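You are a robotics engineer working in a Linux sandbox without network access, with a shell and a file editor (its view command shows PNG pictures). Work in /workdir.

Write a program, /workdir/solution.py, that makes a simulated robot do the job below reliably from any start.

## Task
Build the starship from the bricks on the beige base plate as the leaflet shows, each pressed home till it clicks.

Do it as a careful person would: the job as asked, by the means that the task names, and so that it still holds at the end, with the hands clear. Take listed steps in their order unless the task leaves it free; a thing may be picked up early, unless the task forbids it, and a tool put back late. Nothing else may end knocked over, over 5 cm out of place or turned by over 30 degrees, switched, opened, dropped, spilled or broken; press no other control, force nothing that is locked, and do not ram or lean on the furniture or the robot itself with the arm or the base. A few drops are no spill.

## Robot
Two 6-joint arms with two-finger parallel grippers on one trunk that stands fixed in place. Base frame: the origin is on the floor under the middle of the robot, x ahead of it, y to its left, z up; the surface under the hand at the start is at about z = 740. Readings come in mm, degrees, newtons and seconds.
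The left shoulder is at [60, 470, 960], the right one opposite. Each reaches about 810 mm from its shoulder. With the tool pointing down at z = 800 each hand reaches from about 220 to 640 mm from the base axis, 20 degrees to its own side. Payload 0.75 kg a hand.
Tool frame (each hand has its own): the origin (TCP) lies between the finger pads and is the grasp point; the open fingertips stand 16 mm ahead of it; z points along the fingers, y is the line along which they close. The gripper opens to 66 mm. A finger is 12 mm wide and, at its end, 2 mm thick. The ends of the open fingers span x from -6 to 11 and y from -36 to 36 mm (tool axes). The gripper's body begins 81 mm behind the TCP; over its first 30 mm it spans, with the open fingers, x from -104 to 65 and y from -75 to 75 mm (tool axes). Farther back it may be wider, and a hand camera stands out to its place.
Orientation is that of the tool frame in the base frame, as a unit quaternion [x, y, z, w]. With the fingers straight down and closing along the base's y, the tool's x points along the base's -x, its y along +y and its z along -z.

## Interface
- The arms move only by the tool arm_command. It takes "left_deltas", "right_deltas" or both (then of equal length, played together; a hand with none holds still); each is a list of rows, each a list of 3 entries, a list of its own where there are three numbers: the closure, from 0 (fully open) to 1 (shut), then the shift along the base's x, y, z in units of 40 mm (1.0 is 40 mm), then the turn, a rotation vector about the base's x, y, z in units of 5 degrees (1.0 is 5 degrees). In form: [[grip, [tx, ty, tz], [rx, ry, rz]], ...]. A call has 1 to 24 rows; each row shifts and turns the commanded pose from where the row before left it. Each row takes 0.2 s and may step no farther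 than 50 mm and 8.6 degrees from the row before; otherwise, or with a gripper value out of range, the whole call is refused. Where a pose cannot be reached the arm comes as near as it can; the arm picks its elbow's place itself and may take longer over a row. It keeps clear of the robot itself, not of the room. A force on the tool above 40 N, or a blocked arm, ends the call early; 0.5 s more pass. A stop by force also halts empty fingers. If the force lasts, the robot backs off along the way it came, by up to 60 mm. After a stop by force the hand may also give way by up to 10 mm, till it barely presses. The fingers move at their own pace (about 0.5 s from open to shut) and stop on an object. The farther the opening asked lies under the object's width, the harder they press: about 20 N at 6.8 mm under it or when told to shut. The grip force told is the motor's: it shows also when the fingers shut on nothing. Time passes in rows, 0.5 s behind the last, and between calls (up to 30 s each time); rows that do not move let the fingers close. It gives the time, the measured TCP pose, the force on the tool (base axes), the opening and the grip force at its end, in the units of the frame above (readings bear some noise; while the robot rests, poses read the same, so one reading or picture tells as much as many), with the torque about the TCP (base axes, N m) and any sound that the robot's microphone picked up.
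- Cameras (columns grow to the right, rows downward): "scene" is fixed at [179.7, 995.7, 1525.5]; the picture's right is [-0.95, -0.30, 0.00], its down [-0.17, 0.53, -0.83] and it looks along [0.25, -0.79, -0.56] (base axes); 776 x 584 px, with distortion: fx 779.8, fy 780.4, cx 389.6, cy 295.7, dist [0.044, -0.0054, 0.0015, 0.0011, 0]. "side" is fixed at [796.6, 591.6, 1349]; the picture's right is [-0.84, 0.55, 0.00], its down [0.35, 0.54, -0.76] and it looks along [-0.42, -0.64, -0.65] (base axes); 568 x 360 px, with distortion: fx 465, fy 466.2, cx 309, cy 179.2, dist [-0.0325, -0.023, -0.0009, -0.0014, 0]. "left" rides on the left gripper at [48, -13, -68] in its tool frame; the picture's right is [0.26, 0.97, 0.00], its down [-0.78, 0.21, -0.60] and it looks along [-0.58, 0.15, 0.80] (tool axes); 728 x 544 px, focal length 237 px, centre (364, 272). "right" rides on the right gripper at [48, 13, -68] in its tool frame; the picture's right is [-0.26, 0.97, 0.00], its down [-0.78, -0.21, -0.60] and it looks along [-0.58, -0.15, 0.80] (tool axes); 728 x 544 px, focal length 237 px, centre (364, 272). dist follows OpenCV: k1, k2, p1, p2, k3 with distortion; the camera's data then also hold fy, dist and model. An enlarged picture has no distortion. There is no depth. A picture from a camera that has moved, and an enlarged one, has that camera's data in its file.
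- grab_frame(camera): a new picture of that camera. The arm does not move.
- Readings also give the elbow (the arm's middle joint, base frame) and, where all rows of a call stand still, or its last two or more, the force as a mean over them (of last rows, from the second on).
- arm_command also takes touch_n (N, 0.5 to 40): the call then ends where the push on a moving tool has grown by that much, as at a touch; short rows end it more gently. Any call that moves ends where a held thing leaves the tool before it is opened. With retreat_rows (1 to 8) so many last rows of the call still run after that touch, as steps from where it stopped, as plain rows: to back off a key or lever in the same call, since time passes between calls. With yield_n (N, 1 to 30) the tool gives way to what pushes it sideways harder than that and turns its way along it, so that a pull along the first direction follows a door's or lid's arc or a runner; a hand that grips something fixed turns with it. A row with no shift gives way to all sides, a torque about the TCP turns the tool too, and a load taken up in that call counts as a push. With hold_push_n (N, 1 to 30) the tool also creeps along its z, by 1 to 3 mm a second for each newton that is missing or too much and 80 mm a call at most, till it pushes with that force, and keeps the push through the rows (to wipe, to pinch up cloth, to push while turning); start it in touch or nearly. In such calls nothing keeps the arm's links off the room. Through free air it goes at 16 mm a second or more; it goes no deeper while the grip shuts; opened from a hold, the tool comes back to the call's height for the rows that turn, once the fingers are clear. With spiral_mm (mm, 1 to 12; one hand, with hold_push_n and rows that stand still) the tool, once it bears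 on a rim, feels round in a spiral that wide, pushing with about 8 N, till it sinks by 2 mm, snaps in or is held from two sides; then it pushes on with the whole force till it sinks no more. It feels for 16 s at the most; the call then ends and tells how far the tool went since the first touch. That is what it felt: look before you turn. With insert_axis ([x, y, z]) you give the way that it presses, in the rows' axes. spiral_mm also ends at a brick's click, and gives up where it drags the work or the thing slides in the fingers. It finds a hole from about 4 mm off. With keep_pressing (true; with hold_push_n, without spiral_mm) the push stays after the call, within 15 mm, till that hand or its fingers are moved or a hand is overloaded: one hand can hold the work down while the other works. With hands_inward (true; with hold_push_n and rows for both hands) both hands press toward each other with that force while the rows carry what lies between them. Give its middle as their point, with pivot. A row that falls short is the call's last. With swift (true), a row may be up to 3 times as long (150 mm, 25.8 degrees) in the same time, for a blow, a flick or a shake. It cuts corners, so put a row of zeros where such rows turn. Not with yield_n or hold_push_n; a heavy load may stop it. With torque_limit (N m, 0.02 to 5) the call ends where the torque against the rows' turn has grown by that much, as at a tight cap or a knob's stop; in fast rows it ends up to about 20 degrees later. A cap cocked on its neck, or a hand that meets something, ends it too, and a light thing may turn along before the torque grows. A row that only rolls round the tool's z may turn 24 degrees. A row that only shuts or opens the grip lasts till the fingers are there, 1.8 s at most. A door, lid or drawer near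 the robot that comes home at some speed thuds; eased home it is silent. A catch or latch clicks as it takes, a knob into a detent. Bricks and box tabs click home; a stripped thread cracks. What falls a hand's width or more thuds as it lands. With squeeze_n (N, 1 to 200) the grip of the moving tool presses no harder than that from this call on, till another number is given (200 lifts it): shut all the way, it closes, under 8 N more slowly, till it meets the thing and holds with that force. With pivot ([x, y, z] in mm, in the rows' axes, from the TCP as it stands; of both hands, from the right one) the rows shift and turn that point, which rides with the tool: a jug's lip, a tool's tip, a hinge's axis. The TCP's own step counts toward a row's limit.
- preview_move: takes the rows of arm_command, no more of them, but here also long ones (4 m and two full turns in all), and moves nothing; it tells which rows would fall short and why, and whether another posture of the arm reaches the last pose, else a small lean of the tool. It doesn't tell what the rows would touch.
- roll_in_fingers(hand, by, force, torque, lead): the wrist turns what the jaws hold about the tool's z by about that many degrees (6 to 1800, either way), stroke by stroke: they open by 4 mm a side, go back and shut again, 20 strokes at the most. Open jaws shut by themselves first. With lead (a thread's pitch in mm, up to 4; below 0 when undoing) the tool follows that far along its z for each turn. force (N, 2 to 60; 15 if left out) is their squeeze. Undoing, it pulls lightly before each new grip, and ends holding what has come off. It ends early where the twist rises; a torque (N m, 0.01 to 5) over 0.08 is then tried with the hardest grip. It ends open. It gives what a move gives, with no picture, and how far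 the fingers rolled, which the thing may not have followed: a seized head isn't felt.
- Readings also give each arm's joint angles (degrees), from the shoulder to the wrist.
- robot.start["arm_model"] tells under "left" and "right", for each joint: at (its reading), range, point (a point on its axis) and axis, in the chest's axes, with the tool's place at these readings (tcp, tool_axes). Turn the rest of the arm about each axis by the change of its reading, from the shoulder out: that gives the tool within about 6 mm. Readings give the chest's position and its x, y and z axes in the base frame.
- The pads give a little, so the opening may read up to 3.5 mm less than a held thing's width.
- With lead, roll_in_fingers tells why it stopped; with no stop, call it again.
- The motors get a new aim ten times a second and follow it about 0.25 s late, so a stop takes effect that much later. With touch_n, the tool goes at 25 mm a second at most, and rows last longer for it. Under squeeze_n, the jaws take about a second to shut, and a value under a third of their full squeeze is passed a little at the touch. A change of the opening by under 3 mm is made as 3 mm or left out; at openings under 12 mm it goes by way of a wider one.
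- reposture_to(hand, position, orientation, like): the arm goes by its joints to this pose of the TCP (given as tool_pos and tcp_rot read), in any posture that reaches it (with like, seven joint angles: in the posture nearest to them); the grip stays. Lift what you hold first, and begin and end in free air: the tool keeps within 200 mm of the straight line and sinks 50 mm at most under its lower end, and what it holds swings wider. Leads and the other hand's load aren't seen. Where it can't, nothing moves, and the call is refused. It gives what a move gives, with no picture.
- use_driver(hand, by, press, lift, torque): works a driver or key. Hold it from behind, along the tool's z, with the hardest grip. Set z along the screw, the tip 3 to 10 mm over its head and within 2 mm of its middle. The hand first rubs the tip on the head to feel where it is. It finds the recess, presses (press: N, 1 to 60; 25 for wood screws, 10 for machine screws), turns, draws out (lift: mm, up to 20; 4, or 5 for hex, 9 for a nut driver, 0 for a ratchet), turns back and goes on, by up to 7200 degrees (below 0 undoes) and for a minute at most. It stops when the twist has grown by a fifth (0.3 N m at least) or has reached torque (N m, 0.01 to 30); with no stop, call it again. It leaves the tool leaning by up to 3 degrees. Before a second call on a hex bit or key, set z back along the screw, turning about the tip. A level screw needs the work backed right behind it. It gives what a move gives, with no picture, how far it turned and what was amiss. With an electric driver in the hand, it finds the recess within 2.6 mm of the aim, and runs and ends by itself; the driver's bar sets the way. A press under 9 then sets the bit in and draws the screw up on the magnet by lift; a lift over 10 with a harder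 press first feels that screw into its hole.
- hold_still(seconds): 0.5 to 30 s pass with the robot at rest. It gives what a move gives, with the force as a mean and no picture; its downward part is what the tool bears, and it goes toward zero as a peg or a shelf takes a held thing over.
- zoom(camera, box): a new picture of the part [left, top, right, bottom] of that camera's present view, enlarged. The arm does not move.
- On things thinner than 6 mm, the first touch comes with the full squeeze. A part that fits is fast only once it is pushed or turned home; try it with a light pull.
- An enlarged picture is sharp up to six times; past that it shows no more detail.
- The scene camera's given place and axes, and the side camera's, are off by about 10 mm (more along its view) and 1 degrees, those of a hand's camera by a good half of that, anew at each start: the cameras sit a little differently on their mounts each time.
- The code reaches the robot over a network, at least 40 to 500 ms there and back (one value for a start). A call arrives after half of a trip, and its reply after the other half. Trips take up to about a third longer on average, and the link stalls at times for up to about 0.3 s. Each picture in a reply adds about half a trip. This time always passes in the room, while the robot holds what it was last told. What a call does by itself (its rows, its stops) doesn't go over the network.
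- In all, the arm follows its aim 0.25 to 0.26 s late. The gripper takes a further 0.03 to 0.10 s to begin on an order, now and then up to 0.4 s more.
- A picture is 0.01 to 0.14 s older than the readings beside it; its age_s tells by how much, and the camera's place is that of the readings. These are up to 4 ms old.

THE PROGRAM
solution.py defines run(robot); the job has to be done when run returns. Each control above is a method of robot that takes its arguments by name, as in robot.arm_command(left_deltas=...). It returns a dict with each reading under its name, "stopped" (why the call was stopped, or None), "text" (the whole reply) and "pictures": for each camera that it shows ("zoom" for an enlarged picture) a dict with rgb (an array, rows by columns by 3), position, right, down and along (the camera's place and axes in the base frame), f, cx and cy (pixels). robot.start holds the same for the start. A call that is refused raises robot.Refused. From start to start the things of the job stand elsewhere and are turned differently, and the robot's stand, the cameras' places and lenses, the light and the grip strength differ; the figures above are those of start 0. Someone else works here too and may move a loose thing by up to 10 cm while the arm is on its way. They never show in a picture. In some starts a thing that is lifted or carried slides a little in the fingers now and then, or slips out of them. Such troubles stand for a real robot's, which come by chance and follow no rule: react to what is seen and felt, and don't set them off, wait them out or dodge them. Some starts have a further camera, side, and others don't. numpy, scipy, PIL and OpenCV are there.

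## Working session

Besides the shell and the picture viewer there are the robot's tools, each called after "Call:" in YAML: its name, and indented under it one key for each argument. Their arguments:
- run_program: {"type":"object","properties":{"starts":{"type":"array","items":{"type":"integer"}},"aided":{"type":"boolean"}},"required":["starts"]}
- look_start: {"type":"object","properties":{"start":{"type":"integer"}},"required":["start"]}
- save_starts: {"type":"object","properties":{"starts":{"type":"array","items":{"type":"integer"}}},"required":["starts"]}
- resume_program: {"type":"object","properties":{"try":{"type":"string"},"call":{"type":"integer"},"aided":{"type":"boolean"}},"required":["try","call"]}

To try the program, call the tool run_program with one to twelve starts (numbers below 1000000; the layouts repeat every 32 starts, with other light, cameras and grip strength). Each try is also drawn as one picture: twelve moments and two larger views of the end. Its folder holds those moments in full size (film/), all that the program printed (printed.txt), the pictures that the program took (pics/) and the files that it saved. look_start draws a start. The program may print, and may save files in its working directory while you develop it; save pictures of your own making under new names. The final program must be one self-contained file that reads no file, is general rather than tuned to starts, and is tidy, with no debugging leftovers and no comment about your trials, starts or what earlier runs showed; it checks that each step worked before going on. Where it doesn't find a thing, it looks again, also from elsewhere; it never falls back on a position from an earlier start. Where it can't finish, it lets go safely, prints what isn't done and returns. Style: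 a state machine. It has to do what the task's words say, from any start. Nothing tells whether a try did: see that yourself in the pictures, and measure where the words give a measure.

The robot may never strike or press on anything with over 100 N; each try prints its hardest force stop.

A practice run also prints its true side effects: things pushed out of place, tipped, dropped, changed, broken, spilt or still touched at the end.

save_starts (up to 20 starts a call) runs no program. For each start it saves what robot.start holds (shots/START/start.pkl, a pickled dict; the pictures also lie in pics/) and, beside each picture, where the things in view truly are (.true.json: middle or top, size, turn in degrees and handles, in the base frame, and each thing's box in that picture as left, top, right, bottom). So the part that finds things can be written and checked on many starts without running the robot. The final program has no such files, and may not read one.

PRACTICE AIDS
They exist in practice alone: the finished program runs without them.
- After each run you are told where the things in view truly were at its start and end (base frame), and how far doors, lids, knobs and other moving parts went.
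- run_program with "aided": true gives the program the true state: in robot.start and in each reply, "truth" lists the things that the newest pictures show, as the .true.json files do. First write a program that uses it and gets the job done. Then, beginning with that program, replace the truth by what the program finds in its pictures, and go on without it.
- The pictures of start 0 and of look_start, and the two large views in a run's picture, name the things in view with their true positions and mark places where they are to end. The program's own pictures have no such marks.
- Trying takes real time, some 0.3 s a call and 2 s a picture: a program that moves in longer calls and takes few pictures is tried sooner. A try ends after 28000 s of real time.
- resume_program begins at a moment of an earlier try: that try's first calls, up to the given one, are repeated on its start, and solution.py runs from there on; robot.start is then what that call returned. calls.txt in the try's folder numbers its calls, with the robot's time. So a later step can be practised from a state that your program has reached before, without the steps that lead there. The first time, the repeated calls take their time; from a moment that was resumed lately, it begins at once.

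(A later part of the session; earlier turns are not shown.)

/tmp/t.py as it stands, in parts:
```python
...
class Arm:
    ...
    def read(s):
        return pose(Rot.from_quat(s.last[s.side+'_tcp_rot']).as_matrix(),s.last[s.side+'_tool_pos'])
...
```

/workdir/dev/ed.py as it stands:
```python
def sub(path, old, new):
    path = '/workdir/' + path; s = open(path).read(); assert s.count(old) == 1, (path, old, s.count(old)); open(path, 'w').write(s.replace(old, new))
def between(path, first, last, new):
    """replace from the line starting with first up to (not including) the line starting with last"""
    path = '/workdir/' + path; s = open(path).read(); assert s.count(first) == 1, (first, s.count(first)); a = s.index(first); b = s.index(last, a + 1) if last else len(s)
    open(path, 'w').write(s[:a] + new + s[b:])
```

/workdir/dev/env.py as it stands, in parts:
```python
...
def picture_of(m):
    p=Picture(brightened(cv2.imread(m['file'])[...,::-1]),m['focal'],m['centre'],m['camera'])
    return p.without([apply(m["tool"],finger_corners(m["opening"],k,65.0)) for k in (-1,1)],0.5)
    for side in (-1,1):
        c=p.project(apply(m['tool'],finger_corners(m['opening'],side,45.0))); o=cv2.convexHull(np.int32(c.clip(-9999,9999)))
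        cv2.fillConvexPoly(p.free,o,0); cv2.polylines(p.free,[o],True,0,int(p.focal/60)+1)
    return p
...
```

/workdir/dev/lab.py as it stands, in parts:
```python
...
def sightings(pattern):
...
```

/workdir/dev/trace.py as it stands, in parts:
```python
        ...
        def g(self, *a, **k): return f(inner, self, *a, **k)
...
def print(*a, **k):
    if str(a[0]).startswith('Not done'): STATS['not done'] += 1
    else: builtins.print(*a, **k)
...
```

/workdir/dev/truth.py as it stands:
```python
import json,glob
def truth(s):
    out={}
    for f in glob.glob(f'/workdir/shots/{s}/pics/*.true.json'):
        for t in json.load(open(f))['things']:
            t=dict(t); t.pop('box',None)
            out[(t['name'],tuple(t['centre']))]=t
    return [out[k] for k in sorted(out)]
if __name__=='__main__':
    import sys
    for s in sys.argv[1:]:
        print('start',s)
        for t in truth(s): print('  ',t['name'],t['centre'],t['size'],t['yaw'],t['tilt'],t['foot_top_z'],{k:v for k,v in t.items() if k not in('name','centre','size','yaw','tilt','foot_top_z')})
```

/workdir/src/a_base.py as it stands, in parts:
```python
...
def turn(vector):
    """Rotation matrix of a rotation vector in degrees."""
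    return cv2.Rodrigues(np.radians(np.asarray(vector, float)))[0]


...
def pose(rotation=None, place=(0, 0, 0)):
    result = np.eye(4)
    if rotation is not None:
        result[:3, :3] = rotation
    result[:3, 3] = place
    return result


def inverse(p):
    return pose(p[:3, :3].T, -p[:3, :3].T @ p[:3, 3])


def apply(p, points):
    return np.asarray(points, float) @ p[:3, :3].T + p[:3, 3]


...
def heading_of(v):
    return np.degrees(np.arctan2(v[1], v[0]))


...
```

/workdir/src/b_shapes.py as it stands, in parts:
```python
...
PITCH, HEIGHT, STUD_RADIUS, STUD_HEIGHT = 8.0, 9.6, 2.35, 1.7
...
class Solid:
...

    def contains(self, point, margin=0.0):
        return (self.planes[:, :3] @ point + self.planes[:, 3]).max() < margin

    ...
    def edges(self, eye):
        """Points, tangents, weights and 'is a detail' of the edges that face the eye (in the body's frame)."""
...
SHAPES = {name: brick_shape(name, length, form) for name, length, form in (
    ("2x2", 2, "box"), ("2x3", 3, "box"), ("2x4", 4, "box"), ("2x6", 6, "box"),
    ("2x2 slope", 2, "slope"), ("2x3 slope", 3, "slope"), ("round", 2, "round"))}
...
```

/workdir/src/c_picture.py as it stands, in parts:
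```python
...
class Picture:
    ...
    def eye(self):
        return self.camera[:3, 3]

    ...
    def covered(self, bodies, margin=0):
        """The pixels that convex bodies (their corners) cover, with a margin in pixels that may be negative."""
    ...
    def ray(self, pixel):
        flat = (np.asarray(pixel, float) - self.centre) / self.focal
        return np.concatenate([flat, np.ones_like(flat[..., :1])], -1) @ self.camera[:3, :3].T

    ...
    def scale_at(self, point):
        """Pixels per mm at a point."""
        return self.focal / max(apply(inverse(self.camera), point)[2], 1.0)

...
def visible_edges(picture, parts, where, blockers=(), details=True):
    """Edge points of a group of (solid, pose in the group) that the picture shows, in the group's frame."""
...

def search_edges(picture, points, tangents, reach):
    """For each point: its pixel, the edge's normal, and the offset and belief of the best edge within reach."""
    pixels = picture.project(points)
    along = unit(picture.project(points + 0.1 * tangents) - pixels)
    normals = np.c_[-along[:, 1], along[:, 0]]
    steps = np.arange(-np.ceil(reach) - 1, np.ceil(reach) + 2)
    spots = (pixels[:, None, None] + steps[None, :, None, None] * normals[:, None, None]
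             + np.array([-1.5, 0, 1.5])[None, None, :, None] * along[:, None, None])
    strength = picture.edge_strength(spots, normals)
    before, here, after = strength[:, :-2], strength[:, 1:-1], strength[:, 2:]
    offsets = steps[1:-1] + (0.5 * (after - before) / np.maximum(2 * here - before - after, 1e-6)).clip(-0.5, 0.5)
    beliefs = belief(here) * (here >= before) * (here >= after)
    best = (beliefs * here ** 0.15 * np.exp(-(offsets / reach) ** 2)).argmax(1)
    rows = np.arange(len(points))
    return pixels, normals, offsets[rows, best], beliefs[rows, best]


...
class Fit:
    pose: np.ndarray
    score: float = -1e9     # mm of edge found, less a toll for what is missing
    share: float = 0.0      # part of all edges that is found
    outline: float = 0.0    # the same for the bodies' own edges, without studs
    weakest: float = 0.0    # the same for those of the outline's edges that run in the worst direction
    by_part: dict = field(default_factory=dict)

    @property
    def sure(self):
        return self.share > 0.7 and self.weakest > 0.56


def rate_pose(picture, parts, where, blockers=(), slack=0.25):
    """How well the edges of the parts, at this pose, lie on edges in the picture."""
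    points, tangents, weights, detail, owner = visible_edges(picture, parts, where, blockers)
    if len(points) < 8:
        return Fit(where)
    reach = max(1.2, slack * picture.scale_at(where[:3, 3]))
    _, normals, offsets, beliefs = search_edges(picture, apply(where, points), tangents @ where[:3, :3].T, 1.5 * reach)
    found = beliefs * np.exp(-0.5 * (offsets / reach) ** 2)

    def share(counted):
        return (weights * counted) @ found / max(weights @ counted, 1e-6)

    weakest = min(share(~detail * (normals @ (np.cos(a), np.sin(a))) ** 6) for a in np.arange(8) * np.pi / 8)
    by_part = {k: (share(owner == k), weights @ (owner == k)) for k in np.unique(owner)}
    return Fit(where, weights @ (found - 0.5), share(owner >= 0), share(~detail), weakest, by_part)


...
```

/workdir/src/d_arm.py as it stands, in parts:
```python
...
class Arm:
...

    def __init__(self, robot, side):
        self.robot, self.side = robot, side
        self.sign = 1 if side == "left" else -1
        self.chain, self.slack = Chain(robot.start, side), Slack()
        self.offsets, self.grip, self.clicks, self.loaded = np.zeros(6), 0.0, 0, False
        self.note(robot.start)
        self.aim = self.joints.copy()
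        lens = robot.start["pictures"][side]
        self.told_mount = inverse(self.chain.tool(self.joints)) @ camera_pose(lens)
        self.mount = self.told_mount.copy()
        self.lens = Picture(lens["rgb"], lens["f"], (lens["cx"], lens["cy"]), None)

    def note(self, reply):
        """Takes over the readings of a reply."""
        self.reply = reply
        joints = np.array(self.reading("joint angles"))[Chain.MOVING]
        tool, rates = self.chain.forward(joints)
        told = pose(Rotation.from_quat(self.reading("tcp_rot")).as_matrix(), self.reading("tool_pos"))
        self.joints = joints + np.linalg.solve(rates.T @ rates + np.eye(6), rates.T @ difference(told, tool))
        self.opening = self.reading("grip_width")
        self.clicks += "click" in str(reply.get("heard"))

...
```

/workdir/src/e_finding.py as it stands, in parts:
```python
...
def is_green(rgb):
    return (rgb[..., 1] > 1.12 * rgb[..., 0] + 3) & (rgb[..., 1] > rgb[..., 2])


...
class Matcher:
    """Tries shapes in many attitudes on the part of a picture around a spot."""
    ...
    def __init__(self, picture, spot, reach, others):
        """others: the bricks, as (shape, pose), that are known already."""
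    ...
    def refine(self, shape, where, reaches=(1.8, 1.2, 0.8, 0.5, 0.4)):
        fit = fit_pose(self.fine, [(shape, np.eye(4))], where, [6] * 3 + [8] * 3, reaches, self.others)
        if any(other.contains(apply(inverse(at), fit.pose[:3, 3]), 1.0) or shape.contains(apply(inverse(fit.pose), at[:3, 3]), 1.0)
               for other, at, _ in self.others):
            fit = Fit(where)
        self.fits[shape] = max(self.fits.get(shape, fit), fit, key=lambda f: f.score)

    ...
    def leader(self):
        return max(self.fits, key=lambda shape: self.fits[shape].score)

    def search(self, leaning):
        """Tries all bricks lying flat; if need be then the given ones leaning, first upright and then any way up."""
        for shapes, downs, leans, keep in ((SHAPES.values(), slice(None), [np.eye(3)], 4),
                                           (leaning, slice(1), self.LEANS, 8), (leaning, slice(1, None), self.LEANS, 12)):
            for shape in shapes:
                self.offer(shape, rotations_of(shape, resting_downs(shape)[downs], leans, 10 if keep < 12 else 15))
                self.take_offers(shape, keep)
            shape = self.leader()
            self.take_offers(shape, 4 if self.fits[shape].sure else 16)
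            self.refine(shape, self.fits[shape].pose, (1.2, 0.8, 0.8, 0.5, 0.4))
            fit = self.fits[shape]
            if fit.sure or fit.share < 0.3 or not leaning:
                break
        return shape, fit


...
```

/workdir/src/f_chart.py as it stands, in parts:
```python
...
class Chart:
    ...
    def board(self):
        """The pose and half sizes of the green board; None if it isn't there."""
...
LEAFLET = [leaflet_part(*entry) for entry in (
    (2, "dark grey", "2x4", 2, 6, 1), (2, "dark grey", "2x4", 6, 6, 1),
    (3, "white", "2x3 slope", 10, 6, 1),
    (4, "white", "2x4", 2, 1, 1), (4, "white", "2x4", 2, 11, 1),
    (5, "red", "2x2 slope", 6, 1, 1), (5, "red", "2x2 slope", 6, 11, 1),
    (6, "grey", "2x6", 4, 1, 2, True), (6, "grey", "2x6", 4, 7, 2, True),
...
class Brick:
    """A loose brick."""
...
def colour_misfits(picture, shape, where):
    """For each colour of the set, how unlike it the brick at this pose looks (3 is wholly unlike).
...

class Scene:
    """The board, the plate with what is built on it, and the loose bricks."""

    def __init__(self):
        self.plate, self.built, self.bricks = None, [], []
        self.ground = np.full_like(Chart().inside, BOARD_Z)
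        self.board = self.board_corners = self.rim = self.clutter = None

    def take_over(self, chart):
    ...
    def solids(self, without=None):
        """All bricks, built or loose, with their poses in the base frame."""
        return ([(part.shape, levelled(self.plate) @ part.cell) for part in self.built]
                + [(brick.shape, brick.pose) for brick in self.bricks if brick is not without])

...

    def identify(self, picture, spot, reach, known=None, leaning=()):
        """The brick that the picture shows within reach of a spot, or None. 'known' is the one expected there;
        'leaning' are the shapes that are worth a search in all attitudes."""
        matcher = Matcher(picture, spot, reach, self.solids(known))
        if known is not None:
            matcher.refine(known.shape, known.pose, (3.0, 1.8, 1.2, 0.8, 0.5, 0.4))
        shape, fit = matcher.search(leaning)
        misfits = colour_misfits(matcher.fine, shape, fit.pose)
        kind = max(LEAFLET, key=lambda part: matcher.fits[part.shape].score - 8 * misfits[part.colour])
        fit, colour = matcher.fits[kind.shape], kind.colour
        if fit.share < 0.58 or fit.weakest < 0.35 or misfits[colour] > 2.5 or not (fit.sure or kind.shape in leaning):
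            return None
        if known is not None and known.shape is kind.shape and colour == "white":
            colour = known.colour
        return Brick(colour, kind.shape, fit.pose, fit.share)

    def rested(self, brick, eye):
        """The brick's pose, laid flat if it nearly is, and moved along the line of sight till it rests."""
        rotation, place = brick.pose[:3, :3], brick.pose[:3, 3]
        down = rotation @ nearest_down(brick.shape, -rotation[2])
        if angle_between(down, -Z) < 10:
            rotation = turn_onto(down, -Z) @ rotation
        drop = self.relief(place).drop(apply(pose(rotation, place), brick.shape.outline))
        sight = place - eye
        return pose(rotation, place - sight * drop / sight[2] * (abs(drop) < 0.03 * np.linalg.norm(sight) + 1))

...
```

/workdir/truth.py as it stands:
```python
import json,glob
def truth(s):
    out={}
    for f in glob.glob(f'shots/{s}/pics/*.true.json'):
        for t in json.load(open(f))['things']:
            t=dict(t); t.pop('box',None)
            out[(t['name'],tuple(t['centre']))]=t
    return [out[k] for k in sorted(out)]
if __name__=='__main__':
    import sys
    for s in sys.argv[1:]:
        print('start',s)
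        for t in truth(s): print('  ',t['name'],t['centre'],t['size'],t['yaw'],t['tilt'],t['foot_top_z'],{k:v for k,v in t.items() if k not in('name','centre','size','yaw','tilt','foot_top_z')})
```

```bash
cd /workdir/dev; python3 - <<'E'
from lab import *
for m in sightings('028_start14'):
    if m.get('found') and m['found'][1]=='2x4' and m['found'][0]=='white' and m['n']<330: w=m['found'][2]; print(m['n'],m['tag'],w[:3,3],heading_of(w[:3,0]).round())
E
python3 truth.py 14 | grep "white two-by-four"; grep -v " text " ../runs/028_start14/log.txt | awk -F'[][]' '$2>=230 && $2<=246' | cut -c1-130; sed -n '236,246p' ../runs/028_start14/calls.txt
for s in $(seq 0 31); do python3 truth.py $s | awk -v s=$s '/brick/ {n=split($0,a,"\\] "); split(a[3],b," "); if (b[2]>3 || b[2]<-3) print s, $0}' | sed 's/ brick//; s/two-by-//; s/\.0//g; s/{}//' | cut -c1-100; done
```

```text
63 identify [ 382.07 -323.61  743.86] 131.0
68 identify [ 566.96 -239.65  753.14] 26.0
73 identify [418.34 -64.43 753.8 ] 2.0
238 identify [418.43 -63.9  754.19] 2.0
243 identify [ 381.49 -323.41  744.43] 131.0
289 identify [466.08 -81.66 754.08] 7.0
308 inspect [ 381.24 -323.93  744.62] 132.0
325 set_down [369.43   2.77 753.9 ] 75.0
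329 inspect [368.98   2.21 752.78] 75.0
   white two-by-four brick [381.0, -323.0, 746.0] [32.0, 16.0, 11.0] 131.0 0 [740.0, 751.0] {}
   white two-by-four brick [419.0, -64.0, 755.0] [32.0, 16.0, 11.0] -178.0 0 [749.0, 760.0] {}
[230]    verify   out [-1.42 0.25] h 1.96 rot [0.9 1.  0.5] mid h 2.19 mis 0.78 b 0.69 pl 0.78 0.87 [-1.5  1.   0.3 -0.4] Fz -2.6
[230] CHOOSE t=385 built 3, loose 17 drift [ 0.8  2.8 -0.8]
[230] SEARCH t=385 
[232]    find_plate True [-0.5 -0.3  0.2  0.1  0.1 -0. ]
[232] SURVEY t=390 [-1.2 -0.2  0.2  2.9  0.8 -2.4] [ 0.9 -0.1  0.3 -2.  -0.7 -0.1]
[232] IDENTIFY t=390 
[234]    id 234 [445. 288. 754.] black 2x2 0.75 [-0.4  0.9  0.3] down [-0. -0. -1.] 1.2s
[235]      travel miss [-3.   0.2 -6.   0.4  1.4  0.2] joints [ 17. -19. 124.  -3.  73.  18.]
[237]      travel miss [ 1.4 -2.1 -6.5 -0.5  0.3 -0.1] joints [47. 34. 80.  2. 54. -1.]
[238]    id 238 [418. -64. 754.] white 2x4 0.85 [0.1 0.5 0.4] down [ 0. -0. -1.] 1.0s
[240]    id 240 [ 546. -250.  754.] white 2x3 0.75 [3.3 1.2 0.3] down [-0.  0. -1.] 1.1s
[241]    id 241 [ 567. -240.  754.] none 1.3s
[243]    id 243 [ 382. -324.  745.] white 2x4 0.78 [-0.1  0.2 -0.4] down [ 0.  0. -1.] 1.1s
[243]    id 241 [ 567. -240.  754.] none 4.5s
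[243] CHOOSE t=414 built 3, loose 16 drift [ 0.2  2.4 -0.9]
[243] INSPECT t=414 white 2x4 for 4 at [419. -64. 754.]: right cost 7.3 tilt 0 heading 1 twist 0 opening 24
[245]    id 245 [419. -64. 754.] none 1.0s
[245] SEARCH t=424 
236 399.6 s reposture_to
237 403.6 s arm_command
238 403.7 s zoom
239 407.9 s arm_command
240 408.0 s zoom
241 409.2 s zoom
242 414.1 s arm_command
243 414.1 s zoom
244 424.6 s arm_command
245 424.6 s zoom
246 429.7 s arm_command
0    white four [325, 52, 751] [32, 16, 11] 133 19 [740, 761] 
1    white two sloped [325, 59, 748] [16, 16, 11] 141 90 [740, 756] 
2    dark grey four [665, 140, 752] [32, 16, 11] -56 26 [740, 764] 
4    dark grey four [344, -103, 752] [32, 16, 11] 154 24 [740, 765] 
9    red two sloped [338, -248, 743] [16, 16, 11] 82 140 [734, 752] 
11    white four [417, -417, 752] [32, 16, 11] -146 25 [740, 764] 
11    white three sloped [375, -304, 752] [24, 16, 11] 12 90 [740, 764] 
12    dark grey four [333, -401, 751] [32, 16, 11] -114 25 [740, 762] 
12    red two sloped [373, -423, 743] [16, 16, 11] 146 140 [734, 752] 
13    dark grey four [636, 65, 746] [32, 16, 11] 90 180 [740, 751] 
13    grey six [303, -119, 746] [48, 16, 11] -85 180 [740, 751] 
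15    grey six [333, 53, 753] [48, 16, 11] 47 21 [740, 766] 
15    white four [306, -3, 746] [32, 16, 11] -93 180 [740, 751] 
15    white four [332, -298, 752] [32, 16, 11] -137 25 [740, 765] 
17    grey six [480, -441, 752] [48, 16, 11] 88 16 [740, 764] 
18    white four [373, 27, 748] [32, 16, 11] 80 90 [740, 756] 
19    red four [565, 292, 751] [32, 16, 11] 121 18 [740, 762] 
21    black round [306, -75, 746] [16, 16, 11] -151 180 [740, 751] 
22    white four [320, -160, 748] [32, 16, 11] -78 90 [740, 756] 
26    grey six [388, -274, 753] [48, 16, 11] -146 22 [740, 766] 
26    white four [538, -279, 752] [32, 16, 11] -99 24 [740, 764] 
26    white two sloped [634, 256, 748] [16, 16, 11] -53 90 [740, 756] 
27    dark grey four [617, -64, 752] [32, 16, 11] -29 21 [740, 763] 
28    white four [382, -223, 752] [32, 16, 11] 122 28 [740, 765] 
31    white two sloped [329, 74, 749] [16, 16, 11] 90 36 [740, 758] 
```

```bash
cd /workdir; cp -r src /tmp/src_028; python3 - <<'E'
import sys; sys.path.insert(0,'/workdir/dev')
from ed import sub, between
print(open('/workdir/dev/ed.py').read())
# pictures
sub('src/c_picture.py',"    by_part: dict = field(default_factory=dict)\n","")
sub('src/c_picture.py',"""    by_part = {k: (share(owner == k), weights @ (owner == k)) for k in np.unique(owner)}
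    return Fit(where, weights @ (found - 0.5), share(owner >= 0), share(~detail), weakest, by_part)""","""    return Fit(where, weights @ (found - 0.5), share(np.ones(len(found))), share(~detail), weakest)""")
sub('src/c_picture.py',"points, tangents, weights, detail, owner = visible_edges(picture, parts, where, blockers)","points, tangents, weights, detail, _ = visible_edges(picture, parts, where, blockers)")
# arm
sub('src/d_arm.py',"""    def __init__(self, robot, side):
        self.robot, self.side = robot, side""","""    def __init__(self, robot, side, sounds):
        self.robot, self.side, self.sounds = robot, side, sounds""")
sub('src/d_arm.py',"self.offsets, self.grip, self.clicks, self.loaded = np.zeros(6), 0.0, 0, False","self.offsets, self.grip, self.loaded = np.zeros(6), 0.0, False")
sub('src/d_arm.py',"""        self.clicks += "click" in str(reply.get("heard"))""","""        self.sounds.update({sound: str(reply.get("heard")).count(sound) for sound in ("click", "pop")})""")
# matcher
sub('src/e_finding.py',"""    def search(self, leaning):""","""    def extend(self, short):
        \"\"\"A fit may cover only a part of a longer brick, so the longer ones are tried from its ends.\"\"\"
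        where = self.fits[short].pose
        for shape, yaw in itertools.product(SHAPES.values(), range(0, 360, 90 if short.length == 2 else 180)):
            if shape.length > short.length:
                self.refine(shape, where @ pose(turn(Z * yaw)) @ pose(None, X * (shape.length - short.length) * PITCH / 2))

    def search(self, leaning):""")
sub('src/e_finding.py',"""            self.refine(shape, self.fits[shape].pose, (1.2, 0.8, 0.8, 0.5, 0.4))
            fit = self.fits[shape]
""","""            self.refine(shape, self.fits[shape].pose, (1.2, 0.8, 0.8, 0.5, 0.4))
            if self.fits[shape].share > 0.5:
                self.extend(shape)
            shape = self.leader()
            fit = self.fits[shape]
""")
sub('src/b_shapes.py',"""    def contains(self, point, margin=0.0):""","""    def faces_met(self, eye, rays):
        \"\"\"The normal of the face that each ray from the eye meets first.\"\"\"
        normals, rates = self.planes[:, :3], rays @ self.planes[:, :3].T
        entries = -(normals @ eye + self.planes[:, 3]) / np.minimum(rates, -1e-9)
        return normals[np.where(rates < 0, entries, -np.inf).argmax(1)]

    def contains(self, point, margin=0.0):""")
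E
grep -n "def colour_misfits" -A22 src/f_chart.py | head -5
```

```text
def sub(path, old, new):
    path = '/workdir/' + path; s = open(path).read(); assert s.count(old) == 1, (path, old, s.count(old)); open(path, 'w').write(s.replace(old, new))
def between(path, first, last, new):
    """replace from the line starting with first up to (not including) the line starting with last"""
    path = '/workdir/' + path; s = open(path).read(); assert s.count(first) == 1, (first, s.count(first)); a = s.index(first); b = s.index(last, a + 1) if last else len(s)
    open(path, 'w').write(s[:a] + new + s[b:])

201:def colour_misfits(picture, shape, where):
202-    """For each colour of the set, how unlike it the brick at this pose looks (3 is wholly unlike).
203-    The lamp's glare may whiten most of a brick, so its darker and stronger colours count."""
204-    body, scale = [apply(where, shape.corners)], picture.scale_at(where[:3, 3])
205-    inner = picture.rgb[picture.covered(body, -0.7 * scale) & (picture.free > 0)].clip(1)
```

```bash
cd /workdir; python3 - <<'E'
import sys; sys.path.insert(0,'/workdir/dev')
from ed import sub, between
between('src/f_chart.py','def colour_misfits','class Scene','''def colour_misfits(picture, shape, where):
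    """For each colour of the set, how unlike it the brick at this pose looks (3 is wholly unlike). Its sides may
    lie in shade and the lamp's glare may whiten most of its top, so the darker parts of the top count."""
    body, scale = [apply(where, shape.corners)], picture.scale_at(where[:3, 3])
    inside = picture.covered(body, -0.7 * scale) & (picture.free > 0)
    around = picture.rgb[picture.covered(body, 22 * scale) & ~picture.covered(body, 6 * scale) & (picture.free > 0)]
    rays = picture.ray(np.argwhere(inside)[:, ::-1]) @ where[:3, :3]
    on_top = shape.faces_met(apply(inverse(where), picture.eye), rays) @ where[2, :3] > 0.6
    if min(on_top.sum(), len(around)) < 20:
        return {part.colour: 3.0 for part in LEAFLET}
    inner = picture.rgb[inside].clip(1)
    board, (r, g, b) = is_green(around), inner.T
    paper = 1.85 * np.median(around[board, 1]) if board.mean() > 0.4 else np.percentile(around[~board, 1], 60)
    light = np.percentile(g[on_top], 50 if where[2, 2] < -0.6 else 10) / max(paper, 1)
    red = np.clip((np.percentile(r / g, 85) - 1.6) * 3, 0, 3) * (np.median(r) > 45)
    blue = np.clip((np.percentile(b / r, 70) - 1.1) * 4, 0, 1)
    ground = 8 * ((is_green(inner) | (b < 0.8 * g) & (r < 1.6 * g)) & (g > 0.45 * paper))[on_top].mean()

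    def outside(low, high):
        return ground + red + min(4 * max(low - light, light - high, 0), 1.5)

    return {"red": ground + 3 - red, "white": outside(0.72, 9) + blue, "grey": outside(0.15, 0.85),
            "dark grey": outside(0, 0.6), "black": outside(0, 0.42), "blue": outside(0.35, 9) + 1 - blue}


''')
between('src/f_chart.py','    def identify(self, picture','    def rested','''    def identify(self, picture, spot, reach, known=None, leaning=()):
        """The brick that the picture shows within reach of a spot, or None. 'known' is the one expected there;
        'leaning' are the shapes that are worth a search in all attitudes."""
        matcher = Matcher(picture, spot, reach, self.solids(known))
        if known is not None:
            matcher.refine(known.shape, known.pose, (3.0, 1.8, 1.2, 0.8, 0.5, 0.4))
        shape, fit = matcher.search(leaning)
        misfits = colour_misfits(matcher.fine, shape, fit.pose)
        kind = max(LEAFLET, key=lambda part: matcher.fits[part.shape].score - 8 * misfits[part.colour])
        fit, colour = matcher.fits[kind.shape], kind.colour
        if fit.share < 0.58 or fit.weakest < 0.35 or misfits[colour] > 2.5 or not (fit.sure or kind.shape in leaning):
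            return None
        if part_in_view(picture, kind.shape, fit.pose, matcher.others) < 0.4:
            return None
        if known is not None and known.shape is kind.shape and colour == "white":
            colour = known.colour
        return Brick(colour, kind.shape, fit.pose, fit.share)

''')
sub('src/c_picture.py','''def search_edges(''','''def part_in_view(picture, shape, where, blockers):
    """How much of the edges that face the camera is neither hidden nor outside the picture."""
    facing = shape.edges(apply(inverse(where), picture.eye))[2]
    return visible_edges(picture, [(shape, np.eye(4))], where, blockers)[2].sum() / facing.sum()


def search_edges(''')
E
cd dev; cat > ident3.py <<'E'
from lab import *
def scene_of(m):
    sc=Scene(); b=m['before']; sc.plate=b['plate']; sc.built=[LEAFLET[k] for k in b['built']]; sc.bricks=[Brick(c,SHAPES[n],p) for c,n,p in b['bricks']]
    known=None
    if m['tag']!='identify':
        c,n,p=b['brick']; known=next((k for k in sc.bricks if np.allclose(k.pose,p)),None) or Brick(c,SHAPES[n],p)
    return sc,known
if __name__=='__main__':
  for run,ns in (('028_start14',(68,563,559,961,567)),('028_start8',(63,265)),('028_start3',(108,118,117))):
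    for m in sightings(run):
        if m['n'] in ns:
            p=picture_of(m); sc,known=scene_of(m)
            mt=Matcher(p,m['spot'],m['reach'],sc.solids(known)); sh,f=mt.search(()); print('   ',sh.name,'%.2f %.2f %.0f'%(f.share,f.weakest,f.score),{k:round(float(v),1) for k,v in colour_misfits(mt.fine,sh,f.pose).items()})
            t=time.time(); b=sc.identify(p,m['spot'],m['reach'],known,[known.shape] if known else ()); print(run,m['n'],m['true'] and m['true'][0],b and (b.colour,b.shape.name,round(b.share,2),-b.pose[2,:3],round(part_in_view(p,b.shape,b.pose,[]),2)),'%.1fs'%(time.time()-t))
E
python3 ident3.py
```

```text
    2x4 0.90 0.94 92 {'red': 3.0, 'white': 0.5, 'grey': 0.0, 'dark grey': 0.0, 'black': 0.7, 'blue': 1.0}
028_start14 68 ('grey', '2x6') ('dark grey', '2x4', np.float64(0.9), array([ 0.  ,  0.01, -1.  ]), np.float64(1.0)) 1.0s
    2x6 0.93 0.93 9 {'red': 3.0, 'white': 0.3, 'grey': 0.0, 'dark grey': 0.1, 'black': 0.9, 'blue': 1.0}
028_start14 559 None None 1.6s
    2x6 0.83 0.83 108 {'red': 3.0, 'white': 1.2, 'grey': 0.0, 'dark grey': 0.0, 'black': 0.0, 'blue': 1.0}
028_start14 563 ('grey', '2x6') ('grey', '2x6', np.float64(0.83), array([ 0.01,  0.  , -1.  ]), np.float64(1.0)) 1.8s
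    2x6 0.79 0.00 3 {'red': 3.0, 'white': 0.2, 'grey': 0.0, 'dark grey': 0.3, 'black': 1.0, 'blue': 1.0}
028_start14 567 None None 2.3s
    round 0.55 0.42 7 {'red': 3.0, 'white': 1.5, 'grey': 0.3, 'dark grey': 0.0, 'black': 0.0, 'blue': 2.1}
028_start14 961 None None 3.1s
    2x6 0.92 0.95 62 {'red': 3.0, 'white': 1.5, 'grey': 0.0, 'dark grey': 0.0, 'black': 0.0, 'blue': 1.4}
028_start8 63 ('dark grey', '2x4') ('grey', '2x6', np.float64(0.92), array([-0.01, -0.02, -1.  ]), np.float64(0.41)) 1.6s
    2x4 0.92 0.91 98 {'red': 3.0, 'white': 0.0, 'grey': 0.0, 'dark grey': 0.6, 'black': 1.4, 'blue': 1.0}
028_start8 265 ('white', '2x4') ('white', '2x4', np.float64(0.92), array([-0.,  0., -1.]), np.float64(1.0)) 1.6s
    2x6 0.85 0.66 12 {'red': 3.0, 'white': 1.0, 'grey': 0.0, 'dark grey': 0.0, 'black': 0.2, 'blue': 1.0}
028_start3 108 ('dark grey', '2x4') None 1.7s
    2x2 slope 0.81 0.77 44 {'red': 0.0, 'white': 4.5, 'grey': 3.0, 'dark grey': 3.0, 'black': 3.0, 'blue': 4.6}
028_start3 117 ('red', '2x2 slope') ('red', '2x2 slope', np.float64(0.81), array([ 0.04,  0.01, -1.  ]), np.float64(1.0)) 1.7s
    2x6 0.80 0.74 101 {'red': 3.0, 'white': 0.2, 'grey': 0.0, 'dark grey': 0.3, 'black': 1.0, 'blue': 1.0}
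028_start3 118 ('grey', '2x6') ('grey', '2x6', np.float64(0.8), array([ 0.01, -0.01, -1.  ]), np.float64(1.0)) 1.7s
```

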